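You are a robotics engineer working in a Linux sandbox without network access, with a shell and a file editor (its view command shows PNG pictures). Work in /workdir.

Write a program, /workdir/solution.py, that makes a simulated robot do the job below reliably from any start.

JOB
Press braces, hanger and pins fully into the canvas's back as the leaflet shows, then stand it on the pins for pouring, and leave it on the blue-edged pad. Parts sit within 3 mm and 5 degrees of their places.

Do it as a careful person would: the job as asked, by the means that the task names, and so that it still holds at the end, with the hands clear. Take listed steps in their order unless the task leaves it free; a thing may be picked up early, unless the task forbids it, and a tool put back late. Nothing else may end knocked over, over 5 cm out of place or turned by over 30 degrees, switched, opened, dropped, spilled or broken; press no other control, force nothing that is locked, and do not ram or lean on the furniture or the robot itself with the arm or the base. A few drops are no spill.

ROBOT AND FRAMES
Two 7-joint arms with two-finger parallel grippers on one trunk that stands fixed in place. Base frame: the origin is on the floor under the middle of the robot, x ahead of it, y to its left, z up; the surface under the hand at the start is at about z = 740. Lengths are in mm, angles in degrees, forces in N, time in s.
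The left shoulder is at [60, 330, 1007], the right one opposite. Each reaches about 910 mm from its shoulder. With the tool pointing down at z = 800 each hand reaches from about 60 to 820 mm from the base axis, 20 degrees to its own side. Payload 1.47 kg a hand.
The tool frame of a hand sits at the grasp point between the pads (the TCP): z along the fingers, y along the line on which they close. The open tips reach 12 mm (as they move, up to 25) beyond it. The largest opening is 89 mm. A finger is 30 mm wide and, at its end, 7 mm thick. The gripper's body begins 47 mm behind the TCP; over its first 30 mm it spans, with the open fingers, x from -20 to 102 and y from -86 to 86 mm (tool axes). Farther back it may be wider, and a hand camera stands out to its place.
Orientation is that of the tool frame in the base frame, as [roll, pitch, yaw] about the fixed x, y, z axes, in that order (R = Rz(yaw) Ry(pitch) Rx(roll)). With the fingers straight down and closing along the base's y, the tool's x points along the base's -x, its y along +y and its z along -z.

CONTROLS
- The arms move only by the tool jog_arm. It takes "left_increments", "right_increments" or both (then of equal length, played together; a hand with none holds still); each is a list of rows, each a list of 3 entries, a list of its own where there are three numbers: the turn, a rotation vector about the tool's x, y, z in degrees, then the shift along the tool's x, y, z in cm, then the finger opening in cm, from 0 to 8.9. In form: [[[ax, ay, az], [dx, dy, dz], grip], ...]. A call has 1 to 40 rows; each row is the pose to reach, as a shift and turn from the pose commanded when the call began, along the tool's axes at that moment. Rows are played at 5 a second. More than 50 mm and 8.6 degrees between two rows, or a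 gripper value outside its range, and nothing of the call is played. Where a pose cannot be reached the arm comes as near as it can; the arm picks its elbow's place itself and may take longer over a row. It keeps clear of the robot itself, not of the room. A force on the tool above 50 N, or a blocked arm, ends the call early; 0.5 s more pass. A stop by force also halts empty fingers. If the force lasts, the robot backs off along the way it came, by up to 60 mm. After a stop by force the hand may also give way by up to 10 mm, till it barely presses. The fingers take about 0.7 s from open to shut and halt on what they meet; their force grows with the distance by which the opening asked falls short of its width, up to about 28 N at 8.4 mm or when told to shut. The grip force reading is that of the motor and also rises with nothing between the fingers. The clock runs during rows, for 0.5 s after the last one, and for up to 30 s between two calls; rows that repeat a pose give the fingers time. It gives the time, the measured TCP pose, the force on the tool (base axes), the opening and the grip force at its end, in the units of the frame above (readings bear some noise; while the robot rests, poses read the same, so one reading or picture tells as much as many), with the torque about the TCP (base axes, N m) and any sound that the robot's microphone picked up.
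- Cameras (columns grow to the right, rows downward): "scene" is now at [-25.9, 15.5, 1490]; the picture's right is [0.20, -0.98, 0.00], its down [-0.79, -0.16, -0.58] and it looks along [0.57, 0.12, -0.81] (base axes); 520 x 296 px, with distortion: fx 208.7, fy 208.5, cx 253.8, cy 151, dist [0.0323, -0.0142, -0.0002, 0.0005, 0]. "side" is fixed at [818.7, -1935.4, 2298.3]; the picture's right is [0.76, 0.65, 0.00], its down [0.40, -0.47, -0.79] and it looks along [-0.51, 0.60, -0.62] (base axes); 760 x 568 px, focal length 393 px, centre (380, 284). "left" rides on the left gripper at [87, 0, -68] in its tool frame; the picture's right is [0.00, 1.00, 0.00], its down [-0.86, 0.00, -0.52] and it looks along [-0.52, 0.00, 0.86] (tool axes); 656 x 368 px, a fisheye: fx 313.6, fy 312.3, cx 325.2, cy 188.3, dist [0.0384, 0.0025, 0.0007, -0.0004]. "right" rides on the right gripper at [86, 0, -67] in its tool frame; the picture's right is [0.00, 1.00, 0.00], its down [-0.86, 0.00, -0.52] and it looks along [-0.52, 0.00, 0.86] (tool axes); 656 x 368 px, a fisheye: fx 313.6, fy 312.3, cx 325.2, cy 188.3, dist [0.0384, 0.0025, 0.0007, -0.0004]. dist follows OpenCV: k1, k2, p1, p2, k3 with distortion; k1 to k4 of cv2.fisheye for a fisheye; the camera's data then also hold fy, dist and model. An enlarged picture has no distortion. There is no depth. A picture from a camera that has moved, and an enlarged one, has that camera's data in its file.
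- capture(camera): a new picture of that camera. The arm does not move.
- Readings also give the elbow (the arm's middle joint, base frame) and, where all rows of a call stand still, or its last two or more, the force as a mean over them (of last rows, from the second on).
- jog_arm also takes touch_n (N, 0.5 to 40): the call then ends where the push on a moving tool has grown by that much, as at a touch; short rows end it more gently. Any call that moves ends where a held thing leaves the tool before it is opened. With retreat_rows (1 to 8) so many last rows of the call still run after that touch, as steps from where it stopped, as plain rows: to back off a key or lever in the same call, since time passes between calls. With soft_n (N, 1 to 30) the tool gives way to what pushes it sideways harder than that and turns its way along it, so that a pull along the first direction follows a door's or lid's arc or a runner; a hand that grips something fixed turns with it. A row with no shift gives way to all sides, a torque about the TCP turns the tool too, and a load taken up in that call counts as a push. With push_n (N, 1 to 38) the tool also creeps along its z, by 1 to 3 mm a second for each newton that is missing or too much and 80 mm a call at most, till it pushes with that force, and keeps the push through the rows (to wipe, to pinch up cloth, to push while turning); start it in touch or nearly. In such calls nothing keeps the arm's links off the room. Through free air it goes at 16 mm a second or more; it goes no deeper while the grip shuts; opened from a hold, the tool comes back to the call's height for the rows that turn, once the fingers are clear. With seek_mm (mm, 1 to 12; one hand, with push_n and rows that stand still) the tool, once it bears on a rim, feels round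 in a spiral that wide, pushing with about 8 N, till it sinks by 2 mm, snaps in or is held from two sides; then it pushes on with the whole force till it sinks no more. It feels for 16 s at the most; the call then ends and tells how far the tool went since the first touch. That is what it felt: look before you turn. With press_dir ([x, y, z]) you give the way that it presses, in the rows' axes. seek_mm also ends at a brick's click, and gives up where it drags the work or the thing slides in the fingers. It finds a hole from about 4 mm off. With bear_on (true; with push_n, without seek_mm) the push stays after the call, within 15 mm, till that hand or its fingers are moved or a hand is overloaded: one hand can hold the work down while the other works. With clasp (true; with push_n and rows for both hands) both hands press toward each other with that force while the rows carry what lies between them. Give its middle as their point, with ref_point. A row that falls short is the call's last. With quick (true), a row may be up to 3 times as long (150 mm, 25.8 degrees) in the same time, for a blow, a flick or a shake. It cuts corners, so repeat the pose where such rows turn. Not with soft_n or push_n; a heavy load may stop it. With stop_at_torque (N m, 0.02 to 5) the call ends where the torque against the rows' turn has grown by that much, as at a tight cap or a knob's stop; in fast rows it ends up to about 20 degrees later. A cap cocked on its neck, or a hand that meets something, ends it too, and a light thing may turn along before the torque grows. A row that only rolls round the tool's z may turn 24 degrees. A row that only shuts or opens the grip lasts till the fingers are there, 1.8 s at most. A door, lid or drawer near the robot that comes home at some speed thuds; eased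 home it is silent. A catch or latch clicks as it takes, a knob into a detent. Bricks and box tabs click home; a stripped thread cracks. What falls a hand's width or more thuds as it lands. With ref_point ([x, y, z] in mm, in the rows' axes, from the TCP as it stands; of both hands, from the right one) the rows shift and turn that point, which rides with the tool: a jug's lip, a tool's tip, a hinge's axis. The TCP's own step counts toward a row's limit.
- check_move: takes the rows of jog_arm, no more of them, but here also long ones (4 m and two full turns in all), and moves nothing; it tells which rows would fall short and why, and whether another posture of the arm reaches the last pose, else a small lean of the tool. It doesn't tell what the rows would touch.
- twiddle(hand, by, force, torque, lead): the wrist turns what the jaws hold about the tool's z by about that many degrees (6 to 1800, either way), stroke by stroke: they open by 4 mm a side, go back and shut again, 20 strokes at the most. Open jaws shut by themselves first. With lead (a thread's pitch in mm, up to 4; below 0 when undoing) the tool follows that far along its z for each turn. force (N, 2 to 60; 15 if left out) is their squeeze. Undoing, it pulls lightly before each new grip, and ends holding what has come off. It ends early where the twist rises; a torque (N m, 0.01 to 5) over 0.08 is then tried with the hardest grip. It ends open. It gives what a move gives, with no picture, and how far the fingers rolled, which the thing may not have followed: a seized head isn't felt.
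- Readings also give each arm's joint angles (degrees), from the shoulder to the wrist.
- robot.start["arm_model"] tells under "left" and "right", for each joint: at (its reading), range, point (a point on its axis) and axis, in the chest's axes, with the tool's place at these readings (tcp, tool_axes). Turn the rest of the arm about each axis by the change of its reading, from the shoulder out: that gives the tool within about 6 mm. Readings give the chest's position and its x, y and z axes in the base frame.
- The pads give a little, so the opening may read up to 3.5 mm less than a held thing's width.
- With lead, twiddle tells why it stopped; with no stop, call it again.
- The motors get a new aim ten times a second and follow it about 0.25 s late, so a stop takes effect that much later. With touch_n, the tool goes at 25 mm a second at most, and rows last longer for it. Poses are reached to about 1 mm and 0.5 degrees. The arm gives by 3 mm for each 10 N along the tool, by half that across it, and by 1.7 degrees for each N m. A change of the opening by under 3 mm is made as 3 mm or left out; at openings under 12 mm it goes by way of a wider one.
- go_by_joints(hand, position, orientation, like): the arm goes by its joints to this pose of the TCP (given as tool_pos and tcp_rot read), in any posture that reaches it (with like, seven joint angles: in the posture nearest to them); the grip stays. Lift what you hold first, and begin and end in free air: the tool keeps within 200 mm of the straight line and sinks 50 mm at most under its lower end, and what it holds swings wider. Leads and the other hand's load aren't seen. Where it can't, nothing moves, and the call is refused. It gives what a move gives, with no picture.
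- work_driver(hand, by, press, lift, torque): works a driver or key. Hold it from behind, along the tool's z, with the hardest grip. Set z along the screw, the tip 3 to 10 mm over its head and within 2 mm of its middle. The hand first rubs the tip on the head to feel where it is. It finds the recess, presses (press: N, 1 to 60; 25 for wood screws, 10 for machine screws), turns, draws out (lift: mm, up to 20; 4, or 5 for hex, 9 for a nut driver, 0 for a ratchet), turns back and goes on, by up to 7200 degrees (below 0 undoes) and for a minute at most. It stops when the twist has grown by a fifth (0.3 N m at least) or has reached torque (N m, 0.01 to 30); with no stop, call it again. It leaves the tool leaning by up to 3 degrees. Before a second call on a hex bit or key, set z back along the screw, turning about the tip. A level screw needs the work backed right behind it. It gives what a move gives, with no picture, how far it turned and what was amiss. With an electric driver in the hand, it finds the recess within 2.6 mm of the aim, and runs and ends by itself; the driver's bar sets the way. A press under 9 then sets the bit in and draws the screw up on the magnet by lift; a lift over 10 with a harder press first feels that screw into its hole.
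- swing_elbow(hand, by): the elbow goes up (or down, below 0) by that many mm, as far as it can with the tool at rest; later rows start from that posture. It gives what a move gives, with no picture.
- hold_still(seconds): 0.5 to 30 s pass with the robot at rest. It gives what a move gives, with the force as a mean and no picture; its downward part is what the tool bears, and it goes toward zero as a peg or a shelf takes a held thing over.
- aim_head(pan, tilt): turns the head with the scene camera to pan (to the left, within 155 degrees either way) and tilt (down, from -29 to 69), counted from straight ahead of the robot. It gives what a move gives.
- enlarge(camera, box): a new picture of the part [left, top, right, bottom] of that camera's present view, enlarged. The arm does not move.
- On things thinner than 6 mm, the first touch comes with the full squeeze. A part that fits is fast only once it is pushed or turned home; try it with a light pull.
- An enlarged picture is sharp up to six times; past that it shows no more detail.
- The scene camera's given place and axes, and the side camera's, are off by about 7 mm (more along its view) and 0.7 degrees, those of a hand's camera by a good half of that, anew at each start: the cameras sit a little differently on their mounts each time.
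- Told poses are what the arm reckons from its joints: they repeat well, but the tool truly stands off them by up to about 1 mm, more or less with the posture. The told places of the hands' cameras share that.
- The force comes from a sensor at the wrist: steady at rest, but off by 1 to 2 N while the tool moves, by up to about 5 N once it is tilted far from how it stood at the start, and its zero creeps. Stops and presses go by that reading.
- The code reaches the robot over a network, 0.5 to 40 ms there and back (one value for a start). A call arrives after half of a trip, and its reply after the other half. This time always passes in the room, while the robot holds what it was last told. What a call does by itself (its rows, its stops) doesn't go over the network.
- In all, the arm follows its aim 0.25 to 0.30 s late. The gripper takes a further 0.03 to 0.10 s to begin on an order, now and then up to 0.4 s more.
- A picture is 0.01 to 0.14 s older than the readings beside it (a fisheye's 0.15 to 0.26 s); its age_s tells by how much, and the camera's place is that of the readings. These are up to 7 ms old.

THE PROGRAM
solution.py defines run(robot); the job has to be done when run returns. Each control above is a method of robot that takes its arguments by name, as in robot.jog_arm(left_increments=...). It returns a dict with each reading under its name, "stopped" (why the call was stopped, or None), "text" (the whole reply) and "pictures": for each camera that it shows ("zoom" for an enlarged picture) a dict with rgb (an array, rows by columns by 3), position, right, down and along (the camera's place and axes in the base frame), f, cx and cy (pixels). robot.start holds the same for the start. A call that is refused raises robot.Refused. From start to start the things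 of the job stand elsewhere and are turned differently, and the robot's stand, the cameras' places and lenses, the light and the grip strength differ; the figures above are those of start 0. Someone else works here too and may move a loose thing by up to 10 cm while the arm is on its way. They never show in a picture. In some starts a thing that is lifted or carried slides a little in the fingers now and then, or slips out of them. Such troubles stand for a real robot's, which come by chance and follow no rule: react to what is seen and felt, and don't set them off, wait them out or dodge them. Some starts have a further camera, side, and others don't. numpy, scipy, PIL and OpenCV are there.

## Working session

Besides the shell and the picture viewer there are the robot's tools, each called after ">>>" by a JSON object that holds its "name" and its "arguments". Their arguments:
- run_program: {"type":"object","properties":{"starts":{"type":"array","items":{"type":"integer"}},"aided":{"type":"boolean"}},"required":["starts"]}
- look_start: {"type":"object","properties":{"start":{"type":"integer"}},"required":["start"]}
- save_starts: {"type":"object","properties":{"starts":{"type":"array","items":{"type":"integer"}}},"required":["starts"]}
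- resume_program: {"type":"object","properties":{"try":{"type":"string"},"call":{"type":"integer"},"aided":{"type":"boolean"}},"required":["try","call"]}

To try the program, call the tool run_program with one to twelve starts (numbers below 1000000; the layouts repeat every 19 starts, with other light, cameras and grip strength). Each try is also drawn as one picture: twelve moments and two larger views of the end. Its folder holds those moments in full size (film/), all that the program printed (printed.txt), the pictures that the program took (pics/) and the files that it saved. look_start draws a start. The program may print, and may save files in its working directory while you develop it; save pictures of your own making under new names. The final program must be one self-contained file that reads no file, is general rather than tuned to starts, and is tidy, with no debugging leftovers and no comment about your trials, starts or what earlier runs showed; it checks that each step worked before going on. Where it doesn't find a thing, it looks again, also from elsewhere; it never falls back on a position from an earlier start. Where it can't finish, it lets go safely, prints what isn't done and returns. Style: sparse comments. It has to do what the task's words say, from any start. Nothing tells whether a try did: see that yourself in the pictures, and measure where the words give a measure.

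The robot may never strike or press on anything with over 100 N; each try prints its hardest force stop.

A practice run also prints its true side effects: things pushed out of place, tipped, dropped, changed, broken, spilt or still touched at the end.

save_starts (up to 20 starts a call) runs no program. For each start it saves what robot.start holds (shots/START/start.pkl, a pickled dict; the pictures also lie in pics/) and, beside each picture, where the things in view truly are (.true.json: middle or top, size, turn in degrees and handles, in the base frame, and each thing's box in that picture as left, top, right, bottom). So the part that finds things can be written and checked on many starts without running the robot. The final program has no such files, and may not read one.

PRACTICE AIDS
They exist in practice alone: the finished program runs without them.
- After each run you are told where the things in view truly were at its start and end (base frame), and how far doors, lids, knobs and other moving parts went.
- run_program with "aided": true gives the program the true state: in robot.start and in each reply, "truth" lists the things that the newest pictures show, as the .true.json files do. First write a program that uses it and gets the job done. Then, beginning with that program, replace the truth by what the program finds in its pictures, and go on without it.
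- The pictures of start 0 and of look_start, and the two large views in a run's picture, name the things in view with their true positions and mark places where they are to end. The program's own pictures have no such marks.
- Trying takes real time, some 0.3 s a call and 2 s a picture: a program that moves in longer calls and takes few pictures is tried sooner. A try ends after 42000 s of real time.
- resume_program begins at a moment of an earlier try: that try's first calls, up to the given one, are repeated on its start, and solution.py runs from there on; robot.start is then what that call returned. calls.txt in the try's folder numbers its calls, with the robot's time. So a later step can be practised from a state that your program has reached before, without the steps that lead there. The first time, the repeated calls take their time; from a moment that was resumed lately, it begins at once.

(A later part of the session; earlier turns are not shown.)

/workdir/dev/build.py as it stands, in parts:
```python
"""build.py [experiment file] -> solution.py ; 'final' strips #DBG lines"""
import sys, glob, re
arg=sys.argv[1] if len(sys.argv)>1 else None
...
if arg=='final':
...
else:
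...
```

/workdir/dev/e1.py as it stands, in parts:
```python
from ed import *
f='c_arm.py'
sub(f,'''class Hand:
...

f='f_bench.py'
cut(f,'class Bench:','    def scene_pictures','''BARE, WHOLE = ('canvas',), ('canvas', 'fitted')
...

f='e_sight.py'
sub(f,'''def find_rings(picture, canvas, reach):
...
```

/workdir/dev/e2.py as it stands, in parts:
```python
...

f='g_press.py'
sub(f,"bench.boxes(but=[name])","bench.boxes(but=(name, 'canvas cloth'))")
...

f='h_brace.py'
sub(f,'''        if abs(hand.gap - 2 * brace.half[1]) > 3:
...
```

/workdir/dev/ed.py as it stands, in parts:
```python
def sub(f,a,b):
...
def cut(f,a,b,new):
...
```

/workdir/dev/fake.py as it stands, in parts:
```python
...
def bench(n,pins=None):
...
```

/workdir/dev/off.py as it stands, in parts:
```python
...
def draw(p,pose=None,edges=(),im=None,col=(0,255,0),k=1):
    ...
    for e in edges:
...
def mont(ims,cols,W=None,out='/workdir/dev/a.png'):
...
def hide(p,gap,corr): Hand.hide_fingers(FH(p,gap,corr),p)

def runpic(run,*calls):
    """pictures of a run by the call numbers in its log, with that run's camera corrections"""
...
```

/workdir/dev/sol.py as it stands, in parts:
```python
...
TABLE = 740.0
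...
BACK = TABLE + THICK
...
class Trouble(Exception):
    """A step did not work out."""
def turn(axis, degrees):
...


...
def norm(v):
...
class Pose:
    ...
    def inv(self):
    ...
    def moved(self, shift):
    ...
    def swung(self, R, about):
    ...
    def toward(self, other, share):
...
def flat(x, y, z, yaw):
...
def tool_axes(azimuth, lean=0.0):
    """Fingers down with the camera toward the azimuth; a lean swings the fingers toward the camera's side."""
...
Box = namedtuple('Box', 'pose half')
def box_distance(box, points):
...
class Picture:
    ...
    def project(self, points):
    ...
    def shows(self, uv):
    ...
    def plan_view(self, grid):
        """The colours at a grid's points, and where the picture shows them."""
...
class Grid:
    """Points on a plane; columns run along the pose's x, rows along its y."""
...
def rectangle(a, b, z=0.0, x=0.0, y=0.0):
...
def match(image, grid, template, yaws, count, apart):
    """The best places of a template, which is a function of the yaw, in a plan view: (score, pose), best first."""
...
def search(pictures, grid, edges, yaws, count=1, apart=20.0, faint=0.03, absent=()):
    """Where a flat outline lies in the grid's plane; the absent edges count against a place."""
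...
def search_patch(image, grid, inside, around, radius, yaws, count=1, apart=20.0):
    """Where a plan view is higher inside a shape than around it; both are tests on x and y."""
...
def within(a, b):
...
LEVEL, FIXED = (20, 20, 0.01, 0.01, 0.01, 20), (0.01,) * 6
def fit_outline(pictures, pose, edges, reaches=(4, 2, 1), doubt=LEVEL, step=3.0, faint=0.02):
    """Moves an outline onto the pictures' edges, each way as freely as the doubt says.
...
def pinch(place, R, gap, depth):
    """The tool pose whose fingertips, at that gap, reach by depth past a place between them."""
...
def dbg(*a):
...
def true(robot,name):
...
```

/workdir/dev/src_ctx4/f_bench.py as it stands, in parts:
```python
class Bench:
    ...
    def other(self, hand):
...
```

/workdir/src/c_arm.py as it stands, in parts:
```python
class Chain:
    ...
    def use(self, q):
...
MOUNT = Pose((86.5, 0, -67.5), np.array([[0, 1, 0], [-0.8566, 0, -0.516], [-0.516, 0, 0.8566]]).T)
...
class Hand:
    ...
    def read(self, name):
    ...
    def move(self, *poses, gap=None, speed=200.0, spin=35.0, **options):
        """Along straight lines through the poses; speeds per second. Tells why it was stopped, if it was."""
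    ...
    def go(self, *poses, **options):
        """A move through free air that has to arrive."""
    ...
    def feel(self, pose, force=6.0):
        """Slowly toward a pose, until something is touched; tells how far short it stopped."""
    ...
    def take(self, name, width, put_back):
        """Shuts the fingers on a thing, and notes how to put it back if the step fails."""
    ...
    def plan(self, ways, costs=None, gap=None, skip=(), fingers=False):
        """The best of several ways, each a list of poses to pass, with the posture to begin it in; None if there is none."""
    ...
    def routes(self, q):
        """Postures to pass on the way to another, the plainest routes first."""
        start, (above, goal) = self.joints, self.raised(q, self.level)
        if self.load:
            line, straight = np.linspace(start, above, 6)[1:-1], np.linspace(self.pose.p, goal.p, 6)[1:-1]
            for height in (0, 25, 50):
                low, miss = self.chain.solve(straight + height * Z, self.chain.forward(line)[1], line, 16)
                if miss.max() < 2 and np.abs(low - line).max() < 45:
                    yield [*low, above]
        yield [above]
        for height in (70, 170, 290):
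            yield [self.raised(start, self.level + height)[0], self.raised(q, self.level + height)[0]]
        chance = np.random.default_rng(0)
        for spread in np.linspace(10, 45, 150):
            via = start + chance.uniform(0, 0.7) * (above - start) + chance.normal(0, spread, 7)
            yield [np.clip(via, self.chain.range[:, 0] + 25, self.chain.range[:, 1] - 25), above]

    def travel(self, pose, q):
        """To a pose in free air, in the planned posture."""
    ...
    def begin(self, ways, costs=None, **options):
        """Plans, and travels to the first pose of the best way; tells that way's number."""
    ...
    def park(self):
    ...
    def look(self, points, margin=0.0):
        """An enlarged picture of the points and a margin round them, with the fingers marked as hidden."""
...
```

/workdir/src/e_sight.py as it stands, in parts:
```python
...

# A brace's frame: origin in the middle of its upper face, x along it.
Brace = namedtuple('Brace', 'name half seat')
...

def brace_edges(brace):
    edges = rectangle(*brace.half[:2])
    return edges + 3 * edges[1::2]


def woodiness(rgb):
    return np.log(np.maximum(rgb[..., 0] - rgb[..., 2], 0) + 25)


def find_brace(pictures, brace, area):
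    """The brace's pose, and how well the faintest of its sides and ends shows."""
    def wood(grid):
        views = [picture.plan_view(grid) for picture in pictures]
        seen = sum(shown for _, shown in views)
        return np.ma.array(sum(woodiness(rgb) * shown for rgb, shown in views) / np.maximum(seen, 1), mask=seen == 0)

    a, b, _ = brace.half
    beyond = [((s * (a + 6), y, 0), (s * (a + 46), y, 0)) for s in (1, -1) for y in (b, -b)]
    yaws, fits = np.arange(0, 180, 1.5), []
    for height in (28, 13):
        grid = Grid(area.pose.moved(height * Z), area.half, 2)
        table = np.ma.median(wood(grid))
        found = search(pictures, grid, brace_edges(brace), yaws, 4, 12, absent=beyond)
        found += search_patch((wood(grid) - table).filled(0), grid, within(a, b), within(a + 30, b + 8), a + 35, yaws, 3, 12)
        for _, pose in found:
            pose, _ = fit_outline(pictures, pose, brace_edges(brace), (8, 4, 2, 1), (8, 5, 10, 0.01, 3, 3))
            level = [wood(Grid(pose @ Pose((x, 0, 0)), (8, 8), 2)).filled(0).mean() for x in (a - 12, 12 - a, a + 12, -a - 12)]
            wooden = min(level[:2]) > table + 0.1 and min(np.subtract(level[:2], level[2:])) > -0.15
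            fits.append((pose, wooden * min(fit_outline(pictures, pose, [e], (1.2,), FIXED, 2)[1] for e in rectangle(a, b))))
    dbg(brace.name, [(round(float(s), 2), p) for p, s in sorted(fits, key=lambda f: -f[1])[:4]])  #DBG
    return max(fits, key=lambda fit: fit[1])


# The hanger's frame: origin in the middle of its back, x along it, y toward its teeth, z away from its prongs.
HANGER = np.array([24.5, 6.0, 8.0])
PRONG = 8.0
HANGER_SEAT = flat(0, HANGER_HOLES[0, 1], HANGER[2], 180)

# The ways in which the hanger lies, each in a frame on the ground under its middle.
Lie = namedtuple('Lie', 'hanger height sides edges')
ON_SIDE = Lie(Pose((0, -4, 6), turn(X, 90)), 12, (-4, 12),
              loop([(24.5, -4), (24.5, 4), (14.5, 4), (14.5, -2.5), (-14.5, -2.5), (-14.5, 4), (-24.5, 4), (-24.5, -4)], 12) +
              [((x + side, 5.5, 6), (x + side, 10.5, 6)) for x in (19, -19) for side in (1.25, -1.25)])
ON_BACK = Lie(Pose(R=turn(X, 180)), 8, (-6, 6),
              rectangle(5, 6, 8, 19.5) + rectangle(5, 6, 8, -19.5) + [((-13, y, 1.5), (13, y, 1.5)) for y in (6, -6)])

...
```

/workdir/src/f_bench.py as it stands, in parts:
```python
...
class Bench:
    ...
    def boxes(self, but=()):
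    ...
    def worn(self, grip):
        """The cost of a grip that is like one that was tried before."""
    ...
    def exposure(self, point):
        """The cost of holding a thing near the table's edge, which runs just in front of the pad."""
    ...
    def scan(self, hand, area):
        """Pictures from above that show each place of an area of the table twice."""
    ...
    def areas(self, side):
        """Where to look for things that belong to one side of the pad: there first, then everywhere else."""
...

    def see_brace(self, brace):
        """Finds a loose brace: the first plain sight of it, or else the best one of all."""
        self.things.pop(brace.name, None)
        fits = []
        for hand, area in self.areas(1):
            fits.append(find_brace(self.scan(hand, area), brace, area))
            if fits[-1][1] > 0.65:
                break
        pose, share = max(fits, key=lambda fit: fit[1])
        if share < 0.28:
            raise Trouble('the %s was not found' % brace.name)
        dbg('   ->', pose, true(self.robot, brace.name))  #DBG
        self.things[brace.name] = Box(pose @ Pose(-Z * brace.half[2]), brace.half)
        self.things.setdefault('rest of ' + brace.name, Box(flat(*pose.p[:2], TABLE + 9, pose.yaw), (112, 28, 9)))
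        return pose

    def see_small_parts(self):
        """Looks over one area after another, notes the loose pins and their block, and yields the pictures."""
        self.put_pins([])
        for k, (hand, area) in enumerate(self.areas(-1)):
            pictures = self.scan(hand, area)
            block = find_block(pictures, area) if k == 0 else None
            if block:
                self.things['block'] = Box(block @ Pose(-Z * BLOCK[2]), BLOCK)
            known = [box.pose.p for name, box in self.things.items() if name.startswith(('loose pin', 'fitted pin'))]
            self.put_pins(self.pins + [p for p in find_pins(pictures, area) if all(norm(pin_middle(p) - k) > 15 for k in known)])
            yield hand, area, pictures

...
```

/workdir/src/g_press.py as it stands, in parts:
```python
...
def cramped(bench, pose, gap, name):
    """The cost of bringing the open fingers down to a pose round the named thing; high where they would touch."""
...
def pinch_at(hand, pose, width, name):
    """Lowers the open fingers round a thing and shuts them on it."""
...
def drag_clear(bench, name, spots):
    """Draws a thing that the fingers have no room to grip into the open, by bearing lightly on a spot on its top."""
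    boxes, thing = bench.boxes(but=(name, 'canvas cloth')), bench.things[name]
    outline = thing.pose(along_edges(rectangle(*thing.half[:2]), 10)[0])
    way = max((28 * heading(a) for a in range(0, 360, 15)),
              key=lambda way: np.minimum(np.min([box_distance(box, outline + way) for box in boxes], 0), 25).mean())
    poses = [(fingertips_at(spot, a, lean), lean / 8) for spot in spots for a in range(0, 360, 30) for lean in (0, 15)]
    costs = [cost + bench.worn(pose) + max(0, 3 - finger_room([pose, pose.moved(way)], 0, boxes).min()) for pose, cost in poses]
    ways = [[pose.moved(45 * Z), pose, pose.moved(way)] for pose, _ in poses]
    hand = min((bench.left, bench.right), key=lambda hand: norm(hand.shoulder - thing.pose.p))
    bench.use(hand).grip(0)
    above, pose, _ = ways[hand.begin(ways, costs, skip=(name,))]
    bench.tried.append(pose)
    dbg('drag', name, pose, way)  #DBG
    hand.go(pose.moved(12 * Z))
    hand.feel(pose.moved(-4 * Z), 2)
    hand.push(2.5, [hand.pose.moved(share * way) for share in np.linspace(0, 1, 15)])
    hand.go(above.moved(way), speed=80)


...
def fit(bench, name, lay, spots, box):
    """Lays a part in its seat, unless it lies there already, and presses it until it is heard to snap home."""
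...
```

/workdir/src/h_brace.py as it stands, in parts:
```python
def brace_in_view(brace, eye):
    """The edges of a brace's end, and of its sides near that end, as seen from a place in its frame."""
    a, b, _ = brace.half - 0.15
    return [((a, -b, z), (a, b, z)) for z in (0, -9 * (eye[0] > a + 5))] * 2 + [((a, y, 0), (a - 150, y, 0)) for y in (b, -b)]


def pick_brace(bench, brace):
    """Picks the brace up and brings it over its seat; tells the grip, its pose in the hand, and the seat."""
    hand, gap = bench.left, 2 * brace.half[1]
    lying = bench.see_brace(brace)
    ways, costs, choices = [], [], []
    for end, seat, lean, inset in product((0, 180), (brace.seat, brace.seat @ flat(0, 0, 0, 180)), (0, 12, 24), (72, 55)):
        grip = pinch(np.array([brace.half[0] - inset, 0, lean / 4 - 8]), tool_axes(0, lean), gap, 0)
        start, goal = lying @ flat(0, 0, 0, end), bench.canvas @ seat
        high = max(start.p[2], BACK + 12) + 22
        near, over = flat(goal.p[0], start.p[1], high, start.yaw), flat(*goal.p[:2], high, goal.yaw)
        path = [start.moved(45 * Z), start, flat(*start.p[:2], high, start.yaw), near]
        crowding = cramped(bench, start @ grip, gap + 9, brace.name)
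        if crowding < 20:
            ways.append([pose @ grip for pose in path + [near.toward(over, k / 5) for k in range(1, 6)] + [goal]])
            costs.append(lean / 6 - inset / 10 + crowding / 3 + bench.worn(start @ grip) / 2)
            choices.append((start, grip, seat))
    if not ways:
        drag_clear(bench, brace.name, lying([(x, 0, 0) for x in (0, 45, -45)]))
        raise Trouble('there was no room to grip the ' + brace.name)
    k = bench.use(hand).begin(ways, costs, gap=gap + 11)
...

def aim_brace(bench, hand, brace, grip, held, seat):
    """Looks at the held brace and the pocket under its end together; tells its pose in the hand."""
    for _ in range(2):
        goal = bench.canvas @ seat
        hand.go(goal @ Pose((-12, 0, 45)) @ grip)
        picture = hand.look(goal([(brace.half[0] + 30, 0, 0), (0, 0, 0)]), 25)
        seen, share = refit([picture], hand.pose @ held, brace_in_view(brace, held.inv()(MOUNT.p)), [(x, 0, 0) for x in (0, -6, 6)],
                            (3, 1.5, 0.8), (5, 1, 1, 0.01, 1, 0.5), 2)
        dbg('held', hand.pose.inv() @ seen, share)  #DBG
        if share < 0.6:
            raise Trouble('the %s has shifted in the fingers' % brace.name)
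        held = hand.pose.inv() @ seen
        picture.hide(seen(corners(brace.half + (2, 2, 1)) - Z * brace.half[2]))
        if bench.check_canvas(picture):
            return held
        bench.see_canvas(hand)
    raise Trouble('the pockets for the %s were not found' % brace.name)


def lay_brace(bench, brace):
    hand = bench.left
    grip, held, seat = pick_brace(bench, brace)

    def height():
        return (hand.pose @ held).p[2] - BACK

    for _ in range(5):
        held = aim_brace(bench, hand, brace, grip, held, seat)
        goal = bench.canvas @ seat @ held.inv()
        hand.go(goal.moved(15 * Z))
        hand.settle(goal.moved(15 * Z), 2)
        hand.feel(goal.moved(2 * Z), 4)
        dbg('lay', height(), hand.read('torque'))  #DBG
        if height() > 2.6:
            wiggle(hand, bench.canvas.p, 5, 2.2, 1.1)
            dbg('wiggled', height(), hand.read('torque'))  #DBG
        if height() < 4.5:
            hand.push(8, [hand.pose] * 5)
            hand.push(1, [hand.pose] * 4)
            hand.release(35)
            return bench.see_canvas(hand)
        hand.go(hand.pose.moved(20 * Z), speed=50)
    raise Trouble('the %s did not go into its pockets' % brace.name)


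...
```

```bash
cd /workdir; sed -n 1099,1125p runs/050_start82/log.txt | sed 's/q \[[^]]*\]//' | cut -c1-210; grep -n 'pins\b\|^pin\|find_pins' runs/050_start82/log.txt | sed -n '/^11[0-9][0-9]/p' | head -5 | cut -c1-250
```

```text
TROUBLE fitting the fourth pin the pin slipped in the fingers call 1010
  #1011 1336s jog r [546.4, -353.2, 835.1] [-177.0, 0.1, 4.8] F [0.5, -0.5, -1.0] g 31.50    
  #1012 1337s go_ r [550.1, -331.8, 835.2] [-177.1, 0.0, 4.7] F [0.2, -0.6, -0.2] g 31.50    
  #1013 1338s go_ r [553.8, -309.7, 835.6] [-177.1, 0.0, 4.8] F [0.6, -0.7, -0.4] g 31.50    
  #1014 1339s go_ r [557.6, -288.1, 835.0] [-176.9, 0.5, 4.6] F [0.5, -0.7, -0.2] g 31.50    
  #1015 1340s go_ r [560.1, -267.0, 835.2] [-177.0, 0.5, 4.6] F [0.4, -0.5, -0.4] g 31.50    
  #1016 1341s go_ r [563.9, -244.9, 835.0] [-176.9, 0.5, 4.6] F [0.3, -0.6, 0.0] g 31.50    
  #1017 1341s jog r [564.5, -244.5, 811.3] [-176.5, 0.5, 4.6] F [0.7, -0.3, -0.6] g 31.50    
  #1018 1343s jog r [564.0, -244.8, 800.8] [-176.6, 0.5, 4.6] F [0.2, -0.7, 0.6] g 31.80  {'touch_n': 4} stopped in row 5 (right hand): the force on the tool changed by as much as was asked; the commanded pose 
  #1019 1345s jog r [565.0, -244.6, 800.5] [-176.6, 0.6, 4.6] F [0.4, -0.2, 0.0] g 44.80    heard: thud
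  #1020 1346s jog r [564.8, -248.3, 850.4] [-176.6, 0.6, 4.6] F [0.5, -0.8, -0.2] g 44.80    
  #1021 1347s jog r [564.0, -247.0, 869.8] [-176.6, 0.5, 4.6] F [0.4, 0.0, -0.4] g 44.80    
  #1022 1348s go_ r [458.3, -421.4, 965.5] [-178.5, -0.1, -14.7] F [0.3, 0.0, -1.0] g 44.80    
  #1023 1349s go_ r [299.6, -500.3, 1006.9] [-179.9, 0.1, -34.9] F [0.3, -0.5, -0.5] g 44.80    
  #1024 1350s jog r [300.5, -500.2, 1007.1] [-179.9, 0.0, -34.8] F [0.4, -0.9, -0.2] g 44.80    
  #1025 1352s go_ l [632.8, 136.9, 1054.7] [-179.8, -28.8, -18.0] F [1.5, 1.1, -1.6] g 88.90    
  #1026 1352s jog l [632.3, 139.6, 1054.3] [179.9, -29.1, -18.1] F [1.3, 1.7, -1.2] g 88.90    
  #1028 pic {'camera': 'left', 'box': [174, 6, 481, 347]}
canvas 0.91 <[674.5 129.7 758. ] [ 0.  -0.   0.2]> [0.7997821371881287, 0.28525787325540525]
back up 1.89
   -> <[674.5 129.7 758. ] [  -0.     0.  -179.8]> [{'centre': [674.0, 129.0, 749.0], 'yaw': -180.0, 'tilt': 0}]
lay out <[673.7 130.2 758. ] [  -0.     0.  -179.9]> 0.96 0.10
  #1029 1355s jog l [632.1, 138.6, 1054.2] [180.0, -29.1, -18.2] F [1.5, 1.8, -1.1] g 88.90    
  #1031 pic {'camera': 'left', 'box': [174, 6, 480, 347]}
canvas 0.91 <[674.3 129.8 758. ] [ 0.  -0.   0.1]> [0.8017388682105157, 0.27439773977118254]
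back up 1.89
   -> <[674.3 129.8 758. ] [  -0.     0.  -179.9]> [{'centre': [674.0, 129.0, 749.0], 'yaw': -180.0, 'tilt': 0}]
```

```bash
cd /workdir; cat > /tmp/h.py <<'E'
import glob,re,numpy as np
for f in sorted(glob.glob('/workdir/runs/04[579]_*/log.txt')):
    hold=False
    for l in open(f):
        m=re.match(r'\s+#(\d+) (\d+)s (jog|go_) r \[([^\]]*)\] \[([^\]]*)\].* g ([\d.]+) q (\[[^\]]*\])',l)
        if l.startswith('lifted'): hold=True;seq=[]
        elif m and hold:
            p=np.array(eval(m.group(4)));g=float(m.group(6))
            seq.append((int(m.group(1)),int(m.group(2)),p.round().astype(int).tolist(),m.group(7)))
            if g>26 or g<1:
                hold=False
                hi=[k for k,s in enumerate(seq) if s[2][2]>960]
                if hi:
                    a,b=seq[0],seq[min(hi[-1]+1,len(seq)-1)]
                    print(f.split('/')[3],a[0],max(s[2][2] for s in seq),'%ds'%(b[1]-a[1]),a[2],a[3],'->',b[2],b[3])
E
python3 /tmp/h.py
```

```text
045_start30 888 1083 44s [560, -282, 835] [-3, 35, 0, 91, 18, 81, 14] -> [478, 49, 935] [37, 4, 4, 136, -8, 1, -8]
045_start39 737 1090 41s [683, -418, 835] [-10, 31, 6, 103, -32, 36, -111] -> [395, 78, 924] [55, 2, -3, 150, 5, -20, 2]
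045_start40 635 1079 42s [663, -226, 835] [6, 32, -3, 98, 30, 48, 86] -> [434, -57, 932] [42, -13, -13, 154, -42, 0, 13]
045_start40 742 1079 48s [515, -390, 835] [4, 3, -11, 145, 25, 15, 138] -> [514, -207, 933] [21, -10, -7, 143, 12, 25, 87]
047_start51 715 1006 7s [549, -305, 836] [8, 27, -1, 102, -9, 70, -22] -> [597, 204, 832] [11, 65, 40, 96, -15, -28, -31]
049_start56 480 1020 9s [350, -329, 835] [-37, -7, 12, 154, -134, -28, -74] -> [442, 82, 831] [-30, 71, 70, 111, -1, 40, -98]
049_start68 560 1125 12s [501, -292, 835] [36, 20, -45, 122, -137, -31, -56] -> [440, 142, 833] [-16, 66, 63, 103, 17, 41, -107]
049_start68 634 1005 9s [420, -282, 835] [8, 8, 1, 129, -3, 64, -4] -> [358, -185, 832] [-13, 35, -10, 153, -93, -70, -9]
049_start70 674 1006 8s [550, -307, 834] [8, 27, -2, 102, -7, 70, -19] -> [602, 202, 834] [11, 64, 40, 96, -14, -27, -32]
```

```bash
cd /workdir; python3 dev/build.py >/dev/null; cat > /tmp/n.py <<'E'
from off import *
import re
from multiprocessing import Pool
def steps(p,top,y,w):
    g=Grid(top@Pose((0,y,0)),(21,w),0.5)
    rgb,sh=p.plan_view(g)
    if not sh.all(): return np.nan
    pr=np.log(rgb+12).mean(0)
    return np.linalg.norm(pr[4:]-pr[:-4],axis=1).max()
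def one(d):
    out=[];pics=[]
    for l in open(d+'/log.txt'):
        m=re.match(r"  #(\d+) pic \{'camera': '(\w+)'",l)
        if m: pics.append((int(m.group(1)),m.group(2)))
        m=re.match(r'(long|short) brace \[\(([\d.]+), <\[([^\]]*)\] \[([^\]]*)\]>',l)
        if m and float(m.group(2))>0.6:
            top=Pose([float(v) for v in m.group(3).split()],Rotation.from_euler('xyz',[float(v) for v in m.group(4).split()],degrees=True).as_matrix())
            try: ps=runpic(d.split('/')[-1],*[c for c,_ in pics[-3:]])
            except Exception as e: continue
            for p,(c,side) in zip(ps,pics[-3:]):
                hide(p,89,p.told.inv()@p.camera)
            out.append((m.group(1),d.split('/')[-1],pics[-1][0],float(m.group(2)),[steps(p,top,0,8) for p in ps]))
    return out
R=sum(Pool(6).map(one,sorted(glob.glob('/workdir/runs/04[5679]_*')+glob.glob('/workdir/runs/050_*'))),[])
import pickle;pickle.dump(R,open('/tmp/n.pkl','wb'))
for k in('long','short'):
    r=sorted([x for x in R if x[0]==k],key=lambda x:np.nanmax(x[4]+[0]))
    v=np.array([np.nanmax(x[4]+[0]) for x in r]);print(k,len(v),np.percentile(v,[0,5,25,50,75,95,100]).round(2))
    for x in (r[:5] if k=='long' else r[-8:]): print('  ',x[1:4],np.round(x[4],2))
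E
time dev/py /tmp/n.py 2>&1 | tail -20
```

```text
long 123 [0.64 1.02 1.34 1.67 1.93 2.52 2.73]
   ('050_start80', 265, 0.73) [0.64  nan 0.59]
   ('046_start36', 228, 0.77) [0.67  nan 0.76]
   ('047_start51', 183, 0.72) [0.72  nan 0.93]
   ('047_start51', 145, 0.8) [0.73  nan 0.93]
   ('049_start64', 146, 0.85) [0.96  nan 0.9 ]
short 133 [0.02 0.03 0.04 0.04 0.05 0.12 1.23]
   ('047_start54', 241, 0.77) [0.08  nan 0.03]
   ('047_start59', 276, 0.89) [0.18  nan 0.04]
   ('050_start80', 317, 0.85) [0.06 0.34 0.04]
   ('050_start76', 741, 0.69) [0.83  nan 1.08]
   ('050_start76', 554, 0.73) [0.85  nan 1.12]
   ('050_start76', 847, 0.66) [0.73  nan 1.14]
   ('050_start76', 426, 0.82) [0.67  nan 1.23]
   ('050_start76', 372, 0.85) [0.68  nan 1.23]
real	0m9.202s
user	0m15.681s
sys	0m1.460s
```

```bash
cd /workdir
cat > /tmp/e.py <<'E'
from ed import *
cut('e_sight.py', "# A brace's frame: origin", "def brace_edges(brace):", '''# A brace's frame: origin in the middle of its upper face, x along it; notch is 1 if that face is the notched one, else -1.
Brace = namedtuple('Brace', 'name half seat notch')
LONG = Brace('long brace', np.array([153.5, 12.5, 5.0]), Pose(), 1)
SHORT = Brace('short brace', np.array([115.0, 12.5, 5.0]), flat(0, 0, 0, 90), -1)

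# A brace as it was found: the pose of the face that is up, its half sizes in that frame, and how well it shows.
Lying = namedtuple('Lying', 'top half share pictures')


''')
cut('e_sight.py', "def brace_edges(brace):", "# The hanger's frame", '''def woodiness(rgb):
    return np.log(np.maximum(rgb[..., 0] - rgb[..., 2], 0) + 25)


def find_lath(pictures, half, area, taken):
    """The wooden lath of these half sizes whose faintest side or end shows best, apart from those in the taken boxes."""
    def wood(grid):
        views = [picture.plan_view(grid) for picture in pictures]
        seen = sum(shown for _, shown in views)
        return np.ma.array(sum(woodiness(rgb) * shown for rgb, shown in views) / np.maximum(seen, 1), mask=seen == 0)

    a, b, c = half
    edges = rectangle(a, b) + 3 * rectangle(a, b)[1::2]
    beyond = [((s * (a + 6), y, 0), (s * (a + 46), y, 0)) for s in (1, -1) for y in (b, -b)]
    yaws, fits = np.arange(0, 180, 1.5), []
    for floor in (18, 3):
        grid = Grid(area.pose.moved((floor + 2 * c) * Z), area.half, 2)
        table = np.ma.median(wood(grid))
        found = search(pictures, grid, edges, yaws, 4, 12, absent=beyond)
        found += search_patch((wood(grid) - table).filled(0), grid, within(a, b), within(a + 30, b + 8), a + 35, yaws, 3, 12)
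        for _, pose in found:
            pose, _ = fit_outline(pictures, pose, edges, (8, 4, 2, 1), (8, 5, 10, 0.01, 3, 3))
            level = [wood(Grid(pose @ Pose((x, 0, 0)), (8, 0.6 * b), 2)).filled(0).mean() for x in (a - 12, 12 - a, a + 12, -a - 12)]
            wooden = min(level[:2]) > table + 0.1 and min(np.subtract(level[:2], level[2:])) > -0.15
            free = all(box_distance(box, pose([(70, 0, -c), (-70, 0, -c)])).max() > 3 for box in taken)
            share = min(fit_outline(pictures, pose, [edge], (1.2,), FIXED, 2)[1] for edge in rectangle(a, b))
            fits.append(Lying(pose, half, wooden * free * share, pictures))
    dbg('lath', half, [(round(float(f.share), 2), f.top) for f in sorted(fits, key=lambda f: -f.share)[:3]])  #DBG
    return max(fits, key=lambda fit: fit.share)


def find_brace(pictures, brace, area, taken):
    """The brace lying flat or, unless that shows plainly, on its edge."""
    lying = find_lath(pictures, brace.half, area, taken)
    if lying.share > PLAIN:
        return lying
    return max(lying, find_lath(pictures, brace.half[[0, 2, 1]], area, taken), key=lambda fit: fit.share)


def wrong_roll(brace, lying):
    """How far the brace has rolled about its length, as told by the steps that its notch makes in the face that is up."""
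    def step(y, width):
        views = [picture.plan_view(Grid(lying.top @ Pose(y * Y), (21, width), 0.5)) for picture in lying.pictures]
        profiles = [np.log(rgb + 12).mean(0) for rgb, shown in views if shown.all()]
        dbg('notch', y, [round(float(np.linalg.norm(p[4:] - p[:-4], axis=1).max()), 2) for p in profiles])  #DBG
        return np.median([np.linalg.norm(p[4:] - p[:-4], axis=1).max() for p in profiles] or NOTCH_STEP)

    if lying.half[1] < lying.half[2]:
        return -90 if brace.notch * (step(2.6, 0.5) - step(-2.6, 0.5)) > 0 else 90
    return 180 if brace.notch * (step(0, 8) - NOTCH_STEP) < 0 else 0


''')
sub('e_sight.py', "Lying = namedtuple('Lying', 'top half share pictures')\n", "Lying = namedtuple('Lying', 'top half share pictures')\nPLAIN = 0.65\nNOTCH_STEP = 0.3\n")
cut('f_bench.py', "    def see_brace(self, brace):", "    def see_small_parts", '''    def see_brace(self, brace):
        """Finds a loose brace: the first plain sight of it, or else the best one of all."""
        self.things.pop(brace.name, None)
        taken, fits = [self.things[other.name] for other in (LONG, SHORT) if other.name in self.things], []
        for hand, area in self.areas(1):
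            lying = find_brace(self.scan(hand, area), brace, area, taken)
            if lying.share > 0.15 and (lying.share < PLAIN or wrong_roll(brace, lying)):
                along = Box(flat(*lying.top.p[:2], TABLE, lying.top.yaw), (brace.half[0] + 70, 70))
                lying = find_brace(self.scan(hand, along), brace, along, taken)
            fits.append(lying)
            if lying.share > PLAIN:
                break
        top, half, share, _ = lying = max(fits, key=lambda fit: fit.share)
        if share < 0.28:
            raise Trouble('the %s was not found' % brace.name)
        dbg('   ->', top, half, share, wrong_roll(brace, lying), true(self.robot, brace.name))  #DBG
        self.things[brace.name] = Box(top @ Pose(-Z * half[2]), half)
        self.things.setdefault('rest of ' + brace.name, Box(flat(*top.p[:2], TABLE + 9, top.yaw), (112, 28, 9)))
        return lying

''')
cut('h_brace.py', "def brace_in_view(brace, eye):", "def aim_brace(", '''def brace_in_view(half, eye):
    """The edges of a brace's end, and of its sides near that end, as seen from a place in its frame."""
    a, b, c = half - 0.15
    return [((a, -b, z), (a, b, z)) for z in (0, -1.85 * c * (eye[0] > a + 5))] * 2 + [((a, y, 0), (a - 150, y, 0)) for y in (b, -b)]


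def brace_grip(half, inset=72, lean=0):
    return pinch(np.array([half[0] - inset, 0, lean / 4 - 8]), tool_axes(0, lean), 2 * half[1], 0)


def both_ways(pose):
    return pose, pose @ flat(0, 0, 0, 180)


def pick_brace(bench, name, lying, goals):
    """Picks a brace up by one end and brings it over one of the goals; tells the grip, its pose in the hand, and that goal."""
    hand, half, gap = bench.left, lying.half, 2 * lying.half[1]
    ways, costs, choices = [], [], []
    for (start, goal), lean, inset in product(goals, (0, 12, 24), (72, 55)):
        grip, high = brace_grip(half, inset, lean), max(start.p[2], BACK + 2 + 2 * half[2]) + 22
        near, over = flat(goal.p[0], start.p[1], high, start.yaw), flat(*goal.p[:2], high, goal.yaw)
        path = [start.moved(45 * Z), start, flat(*start.p[:2], high, start.yaw), near]
        crowding = cramped(bench, start @ grip, gap + 9, name)
        if crowding < 20:
            ways.append([pose @ grip for pose in path + [near.toward(over, k / 5) for k in range(1, 6)] + [goal]])
            costs.append(lean / 6 - inset / 10 + crowding / 3 + bench.worn(start @ grip) / 2)
            choices.append((start, grip, goal))
    if not ways or lying.share < PLAIN and bench.attempt % 3 == 2:
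        drag_clear(bench, name, lying.top([(x, 0, 0) for x in (0, 45, -45)]))
        raise Trouble('the %s had to be drawn clear first' % name)
    k = bench.use(hand).begin(ways, costs, gap=gap + 11)
    (start, grip, goal), way = choices[k], ways[k]
    bench.tried.append(start @ grip)
    hand.grip(gap + 11)
    picture = hand.look(start([(half[0] + 15, 0, 0), (half[0] - 130, 0, 0)]), 25)
    seen, share = fit_outline([picture], start, brace_in_view(half, start.inv()(picture.camera.p)), (4, 2, 1),
                              (4, 3, 3, 0.01, 0.5, 1), 2)
    dbg('pick', start, seen, share)  #DBG
    if share < 0.6:
        raise Trouble('the %s is not where it was' % name)
    pinch_at(hand, seen @ grip, gap, name)
    held = hand.pose.inv() @ seen
    del bench.things[name]
    hand.go(*way[2:-1], speed=120, spin=30)
    return grip, held, goal


def turn_brace(bench, brace, lying, roll):
    """Passes a brace that has rolled over from the left hand to the right one; tells what pick_brace does."""
    left, right, grip = bench.left, bench.right, brace_grip(brace.half)
    rolls = (roll, -roll)
    goals = [(start, goal) for start, r in zip(both_ways(lying.top), rolls)
             for goal in both_ways(flat(*bench.canvas.p, 0)) if (goal.R @ turn(X, r))[1, 2] < 0.5]
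    _, held, goal = pick_brace(bench, brace.name, lying, goals)
    righted = turn(X, 180 if roll == 180 else 90 * goal.R[0, 0]) @ turn(Z, 180)
    held = held @ Pose(-Z * lying.half[2], righted) @ Pose(Z * brace.half[2])
    raised = (left.pose @ held).moved((100 if roll == 180 else 55) * Z)
    for yaw, more, seat in product((0, 25, -25, 50, -50), (0, 12, -12), both_ways(bench.canvas @ brace.seat)):
        offered = raised.swung(turn(Z, yaw) @ turn(X, more - abs(roll) / 2), raised.p)
        upright, over = flat(*raised.p, offered.yaw), flat(*raised.p, seat.yaw)
        giving = [raised.toward(offered, k / 4) @ held.inv() for k in range(5)]
        taking = [offered @ Pose(90 * Z), *(offered.toward(upright, k / 3) for k in range(3)),
                  *(upright.toward(over, k / 5) for k in range(6)), seat.moved(35 * Z), seat]
        taking = [pose @ grip for pose in taking]
        plans = [hand.plan([way], gap=40) for hand, way in ((left, giving), (right, taking))]
        if all(plans) and np.abs(plans[0].posture - left.joints).max() < 60:
            break
    else:
        raise Trouble('the hands cannot meet')
    dbg('turn brace', roll, yaw, more, plans)  #DBG
    left.go(*giving, speed=120, spin=30)
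    right.travel(taking[0], plans[1].posture)
    right.grip(2 * brace.half[1] + 16)
    offered = left.pose @ held
    right.go(offered @ Pose(20 * Z) @ grip)
    if right.feel(offered @ grip, 4) > 2.5:
        raise Trouble('the %s was not handed over' % brace.name)
    right.take(brace.name, 2 * brace.half[1], lambda: right.move(taking[-2]) or right.feel(taking[-1], 4))
    held = right.pose.inv() @ offered
    left.grip(left.gap + 16)
    left.go(left.pose @ Pose(-90 * Z), speed=100)
    left.park()
    right.go(*taking[2:-1], speed=120, spin=30)
    return grip, held, seat


''')
sub('h_brace.py', "brace_in_view(brace, held.inv()(MOUNT.p))", "brace_in_view(brace.half, held.inv()(MOUNT.p))")
sub('h_brace.py', '''    hand = bench.left
    grip, held, seat = pick_brace(bench, brace)
''', '''    lying = bench.see_brace(brace)
    roll = wrong_roll(brace, lying)
    if roll:
        hand, (grip, held, goal) = bench.right, turn_brace(bench, brace, lying, roll)
    else:
        goals = list(product(both_ways(lying.top), both_ways(bench.canvas @ brace.seat)))
        hand, (grip, held, goal) = bench.left, pick_brace(bench, brace.name, lying, goals)
    seat = bench.canvas.inv() @ goal
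''')
sub('h_brace.py', '''    rolls = (roll, -roll)
    goals = [(start, goal) for start, r in zip(both_ways(lying.top), rolls)
''', '''    goals = [(start, goal) for start, r in zip(both_ways(lying.top), (roll, -roll))
''')
sub('c_arm.py', "for height in (70, 170, 290):", "for height in (35, 70, 115, 170, 290):")
sub('g_press.py', "for box in boxes], 0), 25).mean())", "for box in boxes], 0), 25).mean()\n              - 3 * bench.exposure(thing.pose.p + way))")
E
cd dev; ./py /tmp/e.py; cd ..; grep -n 'brace_edges\|pick_brace' src/*.py; python3 dev/build.py; cat > /tmp/v.py <<'E'
from off import *
for r,cs,b in (('050_start74',(209,214,218),LONG),('050_start76',(364,368,372),SHORT),('050_start83',(209,214,218),LONG)):
    st=open(sorted(glob.glob('/workdir/runs/%s/state*.py'%r),key=lambda f:int(f.split('state')[1][:-3]))[-1]).read()
    import re
    pad=eval(re.findall(r'b\.pad=(.*)',st)[0]); th=eval(re.findall(r'b\.things\.update\((.*)\)',st)[0])
    ps=runpic(r,*cs)
    for p in ps: hide(p,89,p.told.inv()@p.camera)
    t=time.time()
    l=find_brace(ps,b,Box(pad@Pose((10,340,0)),(270,200)),[th[n] for n in('short brace',) if n in th and b is LONG])
    print(r,l[:3],wrong_roll(b,l),time.time()-t)
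E
dev/py /tmp/v.py | cut -c1-260
```

```text
src/h_brace.py:15:def pick_brace(bench, name, lying, goals):
src/h_brace.py:49:    """Passes a brace that has rolled over from the left hand to the right one; tells what pick_brace does."""
src/h_brace.py:53:    _, held, goal = pick_brace(bench, brace.name, lying, goals)
src/h_brace.py:112:        hand, (grip, held, goal) = bench.left, pick_brace(bench, brace.name, lying, goals)
lath [153.5  12.5   5. ] [(0.17, <[533.6 448.8 765. ] [  0.    2.3 162.1]>), (0.14, <[550.  364.9 766.5] [ -0.    0.4 137.1]>), (0.11, <[598.2 324.7 757.4] [-0.  -1.   0.4]>)]
lath [153.5   5.   12.5] [(0.0, <[542.6 376.8 774. ] [ -0.    3.3 137.5]>), (0.0, <[545.3 360.7 774.2] [ -0.    3.6 137.6]>), (0.0, <[556.  364.7 775.7] [ -0.    3.6 137.6]>)]
notch 0 [0.07, 0.03]
050_start74 (<[533.6 448.8 765. ] [  0.    2.3 162.1]>, array([153.5,  12.5,   5. ]), np.float64(0.17216184930498654)) 180 7.826432943344116
lath [115.   12.5   5. ] [(0.81, <[484.2 379.1 747.7] [-0.  -0.9  4.5]>), (0.81, <[484.2 379.1 747.6] [-0.  -0.9  4.5]>), (0.61, <[486.3 379.2 747.5] [-0.   1.4  3.7]>)]
notch 0 [0.66, 1.19]
050_start76 (<[484.2 379.1 747.7] [-0.  -0.9  4.5]>, array([115. ,  12.5,   5. ]), np.float64(0.8122390024249844)) 180 3.4049673080444336
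lath [153.5  12.5   5. ] [(0.38, <[578.4 208.1 772.8] [ -0.   -0.4 167. ]>), (0.32, <[583.7 209.1 779. ] [  0.   -3.7 165.8]>), (0.22, <[576.9 205.  771.6] [ -0.    0.1 165.7]>)]
lath [153.5   5.   12.5] [(0.0, <[580.1 220.4 772.1] [  0.    0.4 166.7]>), (0.0, <[586.7 250.7 778.7] [-0.   3.2  2.5]>), (0.0, <[571.4 152.2 758.5] [ 0.  -0.1 -0.1]>)]
notch 0 [0.35, 1.22]
050_start83 (<[578.4 208.1 772.8] [ -0.   -0.4 167. ]>, array([153.5,  12.5,   5. ]), np.float64(0.37961506774024506)) 0 8.028560876846313
```

```bash
cd /workdir; cat > /tmp/v.py <<'E'
from off import *
ps=runpic('050_start74',209,214,218)
for p in ps: hide(p,89,p.told.inv()@p.camera)
a,b,c=153.5,5,12.5
edges = rectangle(a, b) + 3 * rectangle(a, b)[1::2]
ims=[]
for z in (765,):
  for off in (0,):
    pose,s=fit_outline(ps,flat(550,364.8,z,137),edges,(8,4,2,1),(8,5,10,0.01,3,3))
    print(pose,s,[round(fit_outline(ps,pose,[e],(1.2,),FIXED,2)[1],2) for e in rectangle(a,b)])
    for x in (a - 12, 12 - a, a + 12, -a - 12): print([np.round(woodiness(p.plan_view(Grid(pose@Pose((x,0,0)),(8,3),2))[0]).mean(),2) for p in ps])
for p in ps:
    im=draw(p,pose,rectangle(a,b),k=2); u,v=(p.project(pose.p)*2).astype(int)
    im=cv2.copyMakeBorder(im,500,500,500,500,0); ims.append(im[v+200:v+800,u+100:u+900])
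mont(ims,2)
E
dev/py /tmp/v.py | cut -c1-260
```

```text
<[551.9 367.8 773.2] [  0.    3.8 137.7]> 0.5217104327336056 [0.83, 0.0, 0.34, 0.3]
[np.float32(3.94), np.float32(4.55), np.float32(4.07)]
[np.float32(4.34), np.float32(3.73), np.float32(4.28)]
[np.float32(4.12), np.float32(4.16), np.float32(4.19)]
[np.float32(4.3), np.float32(4.61), np.float32(4.24)]
```

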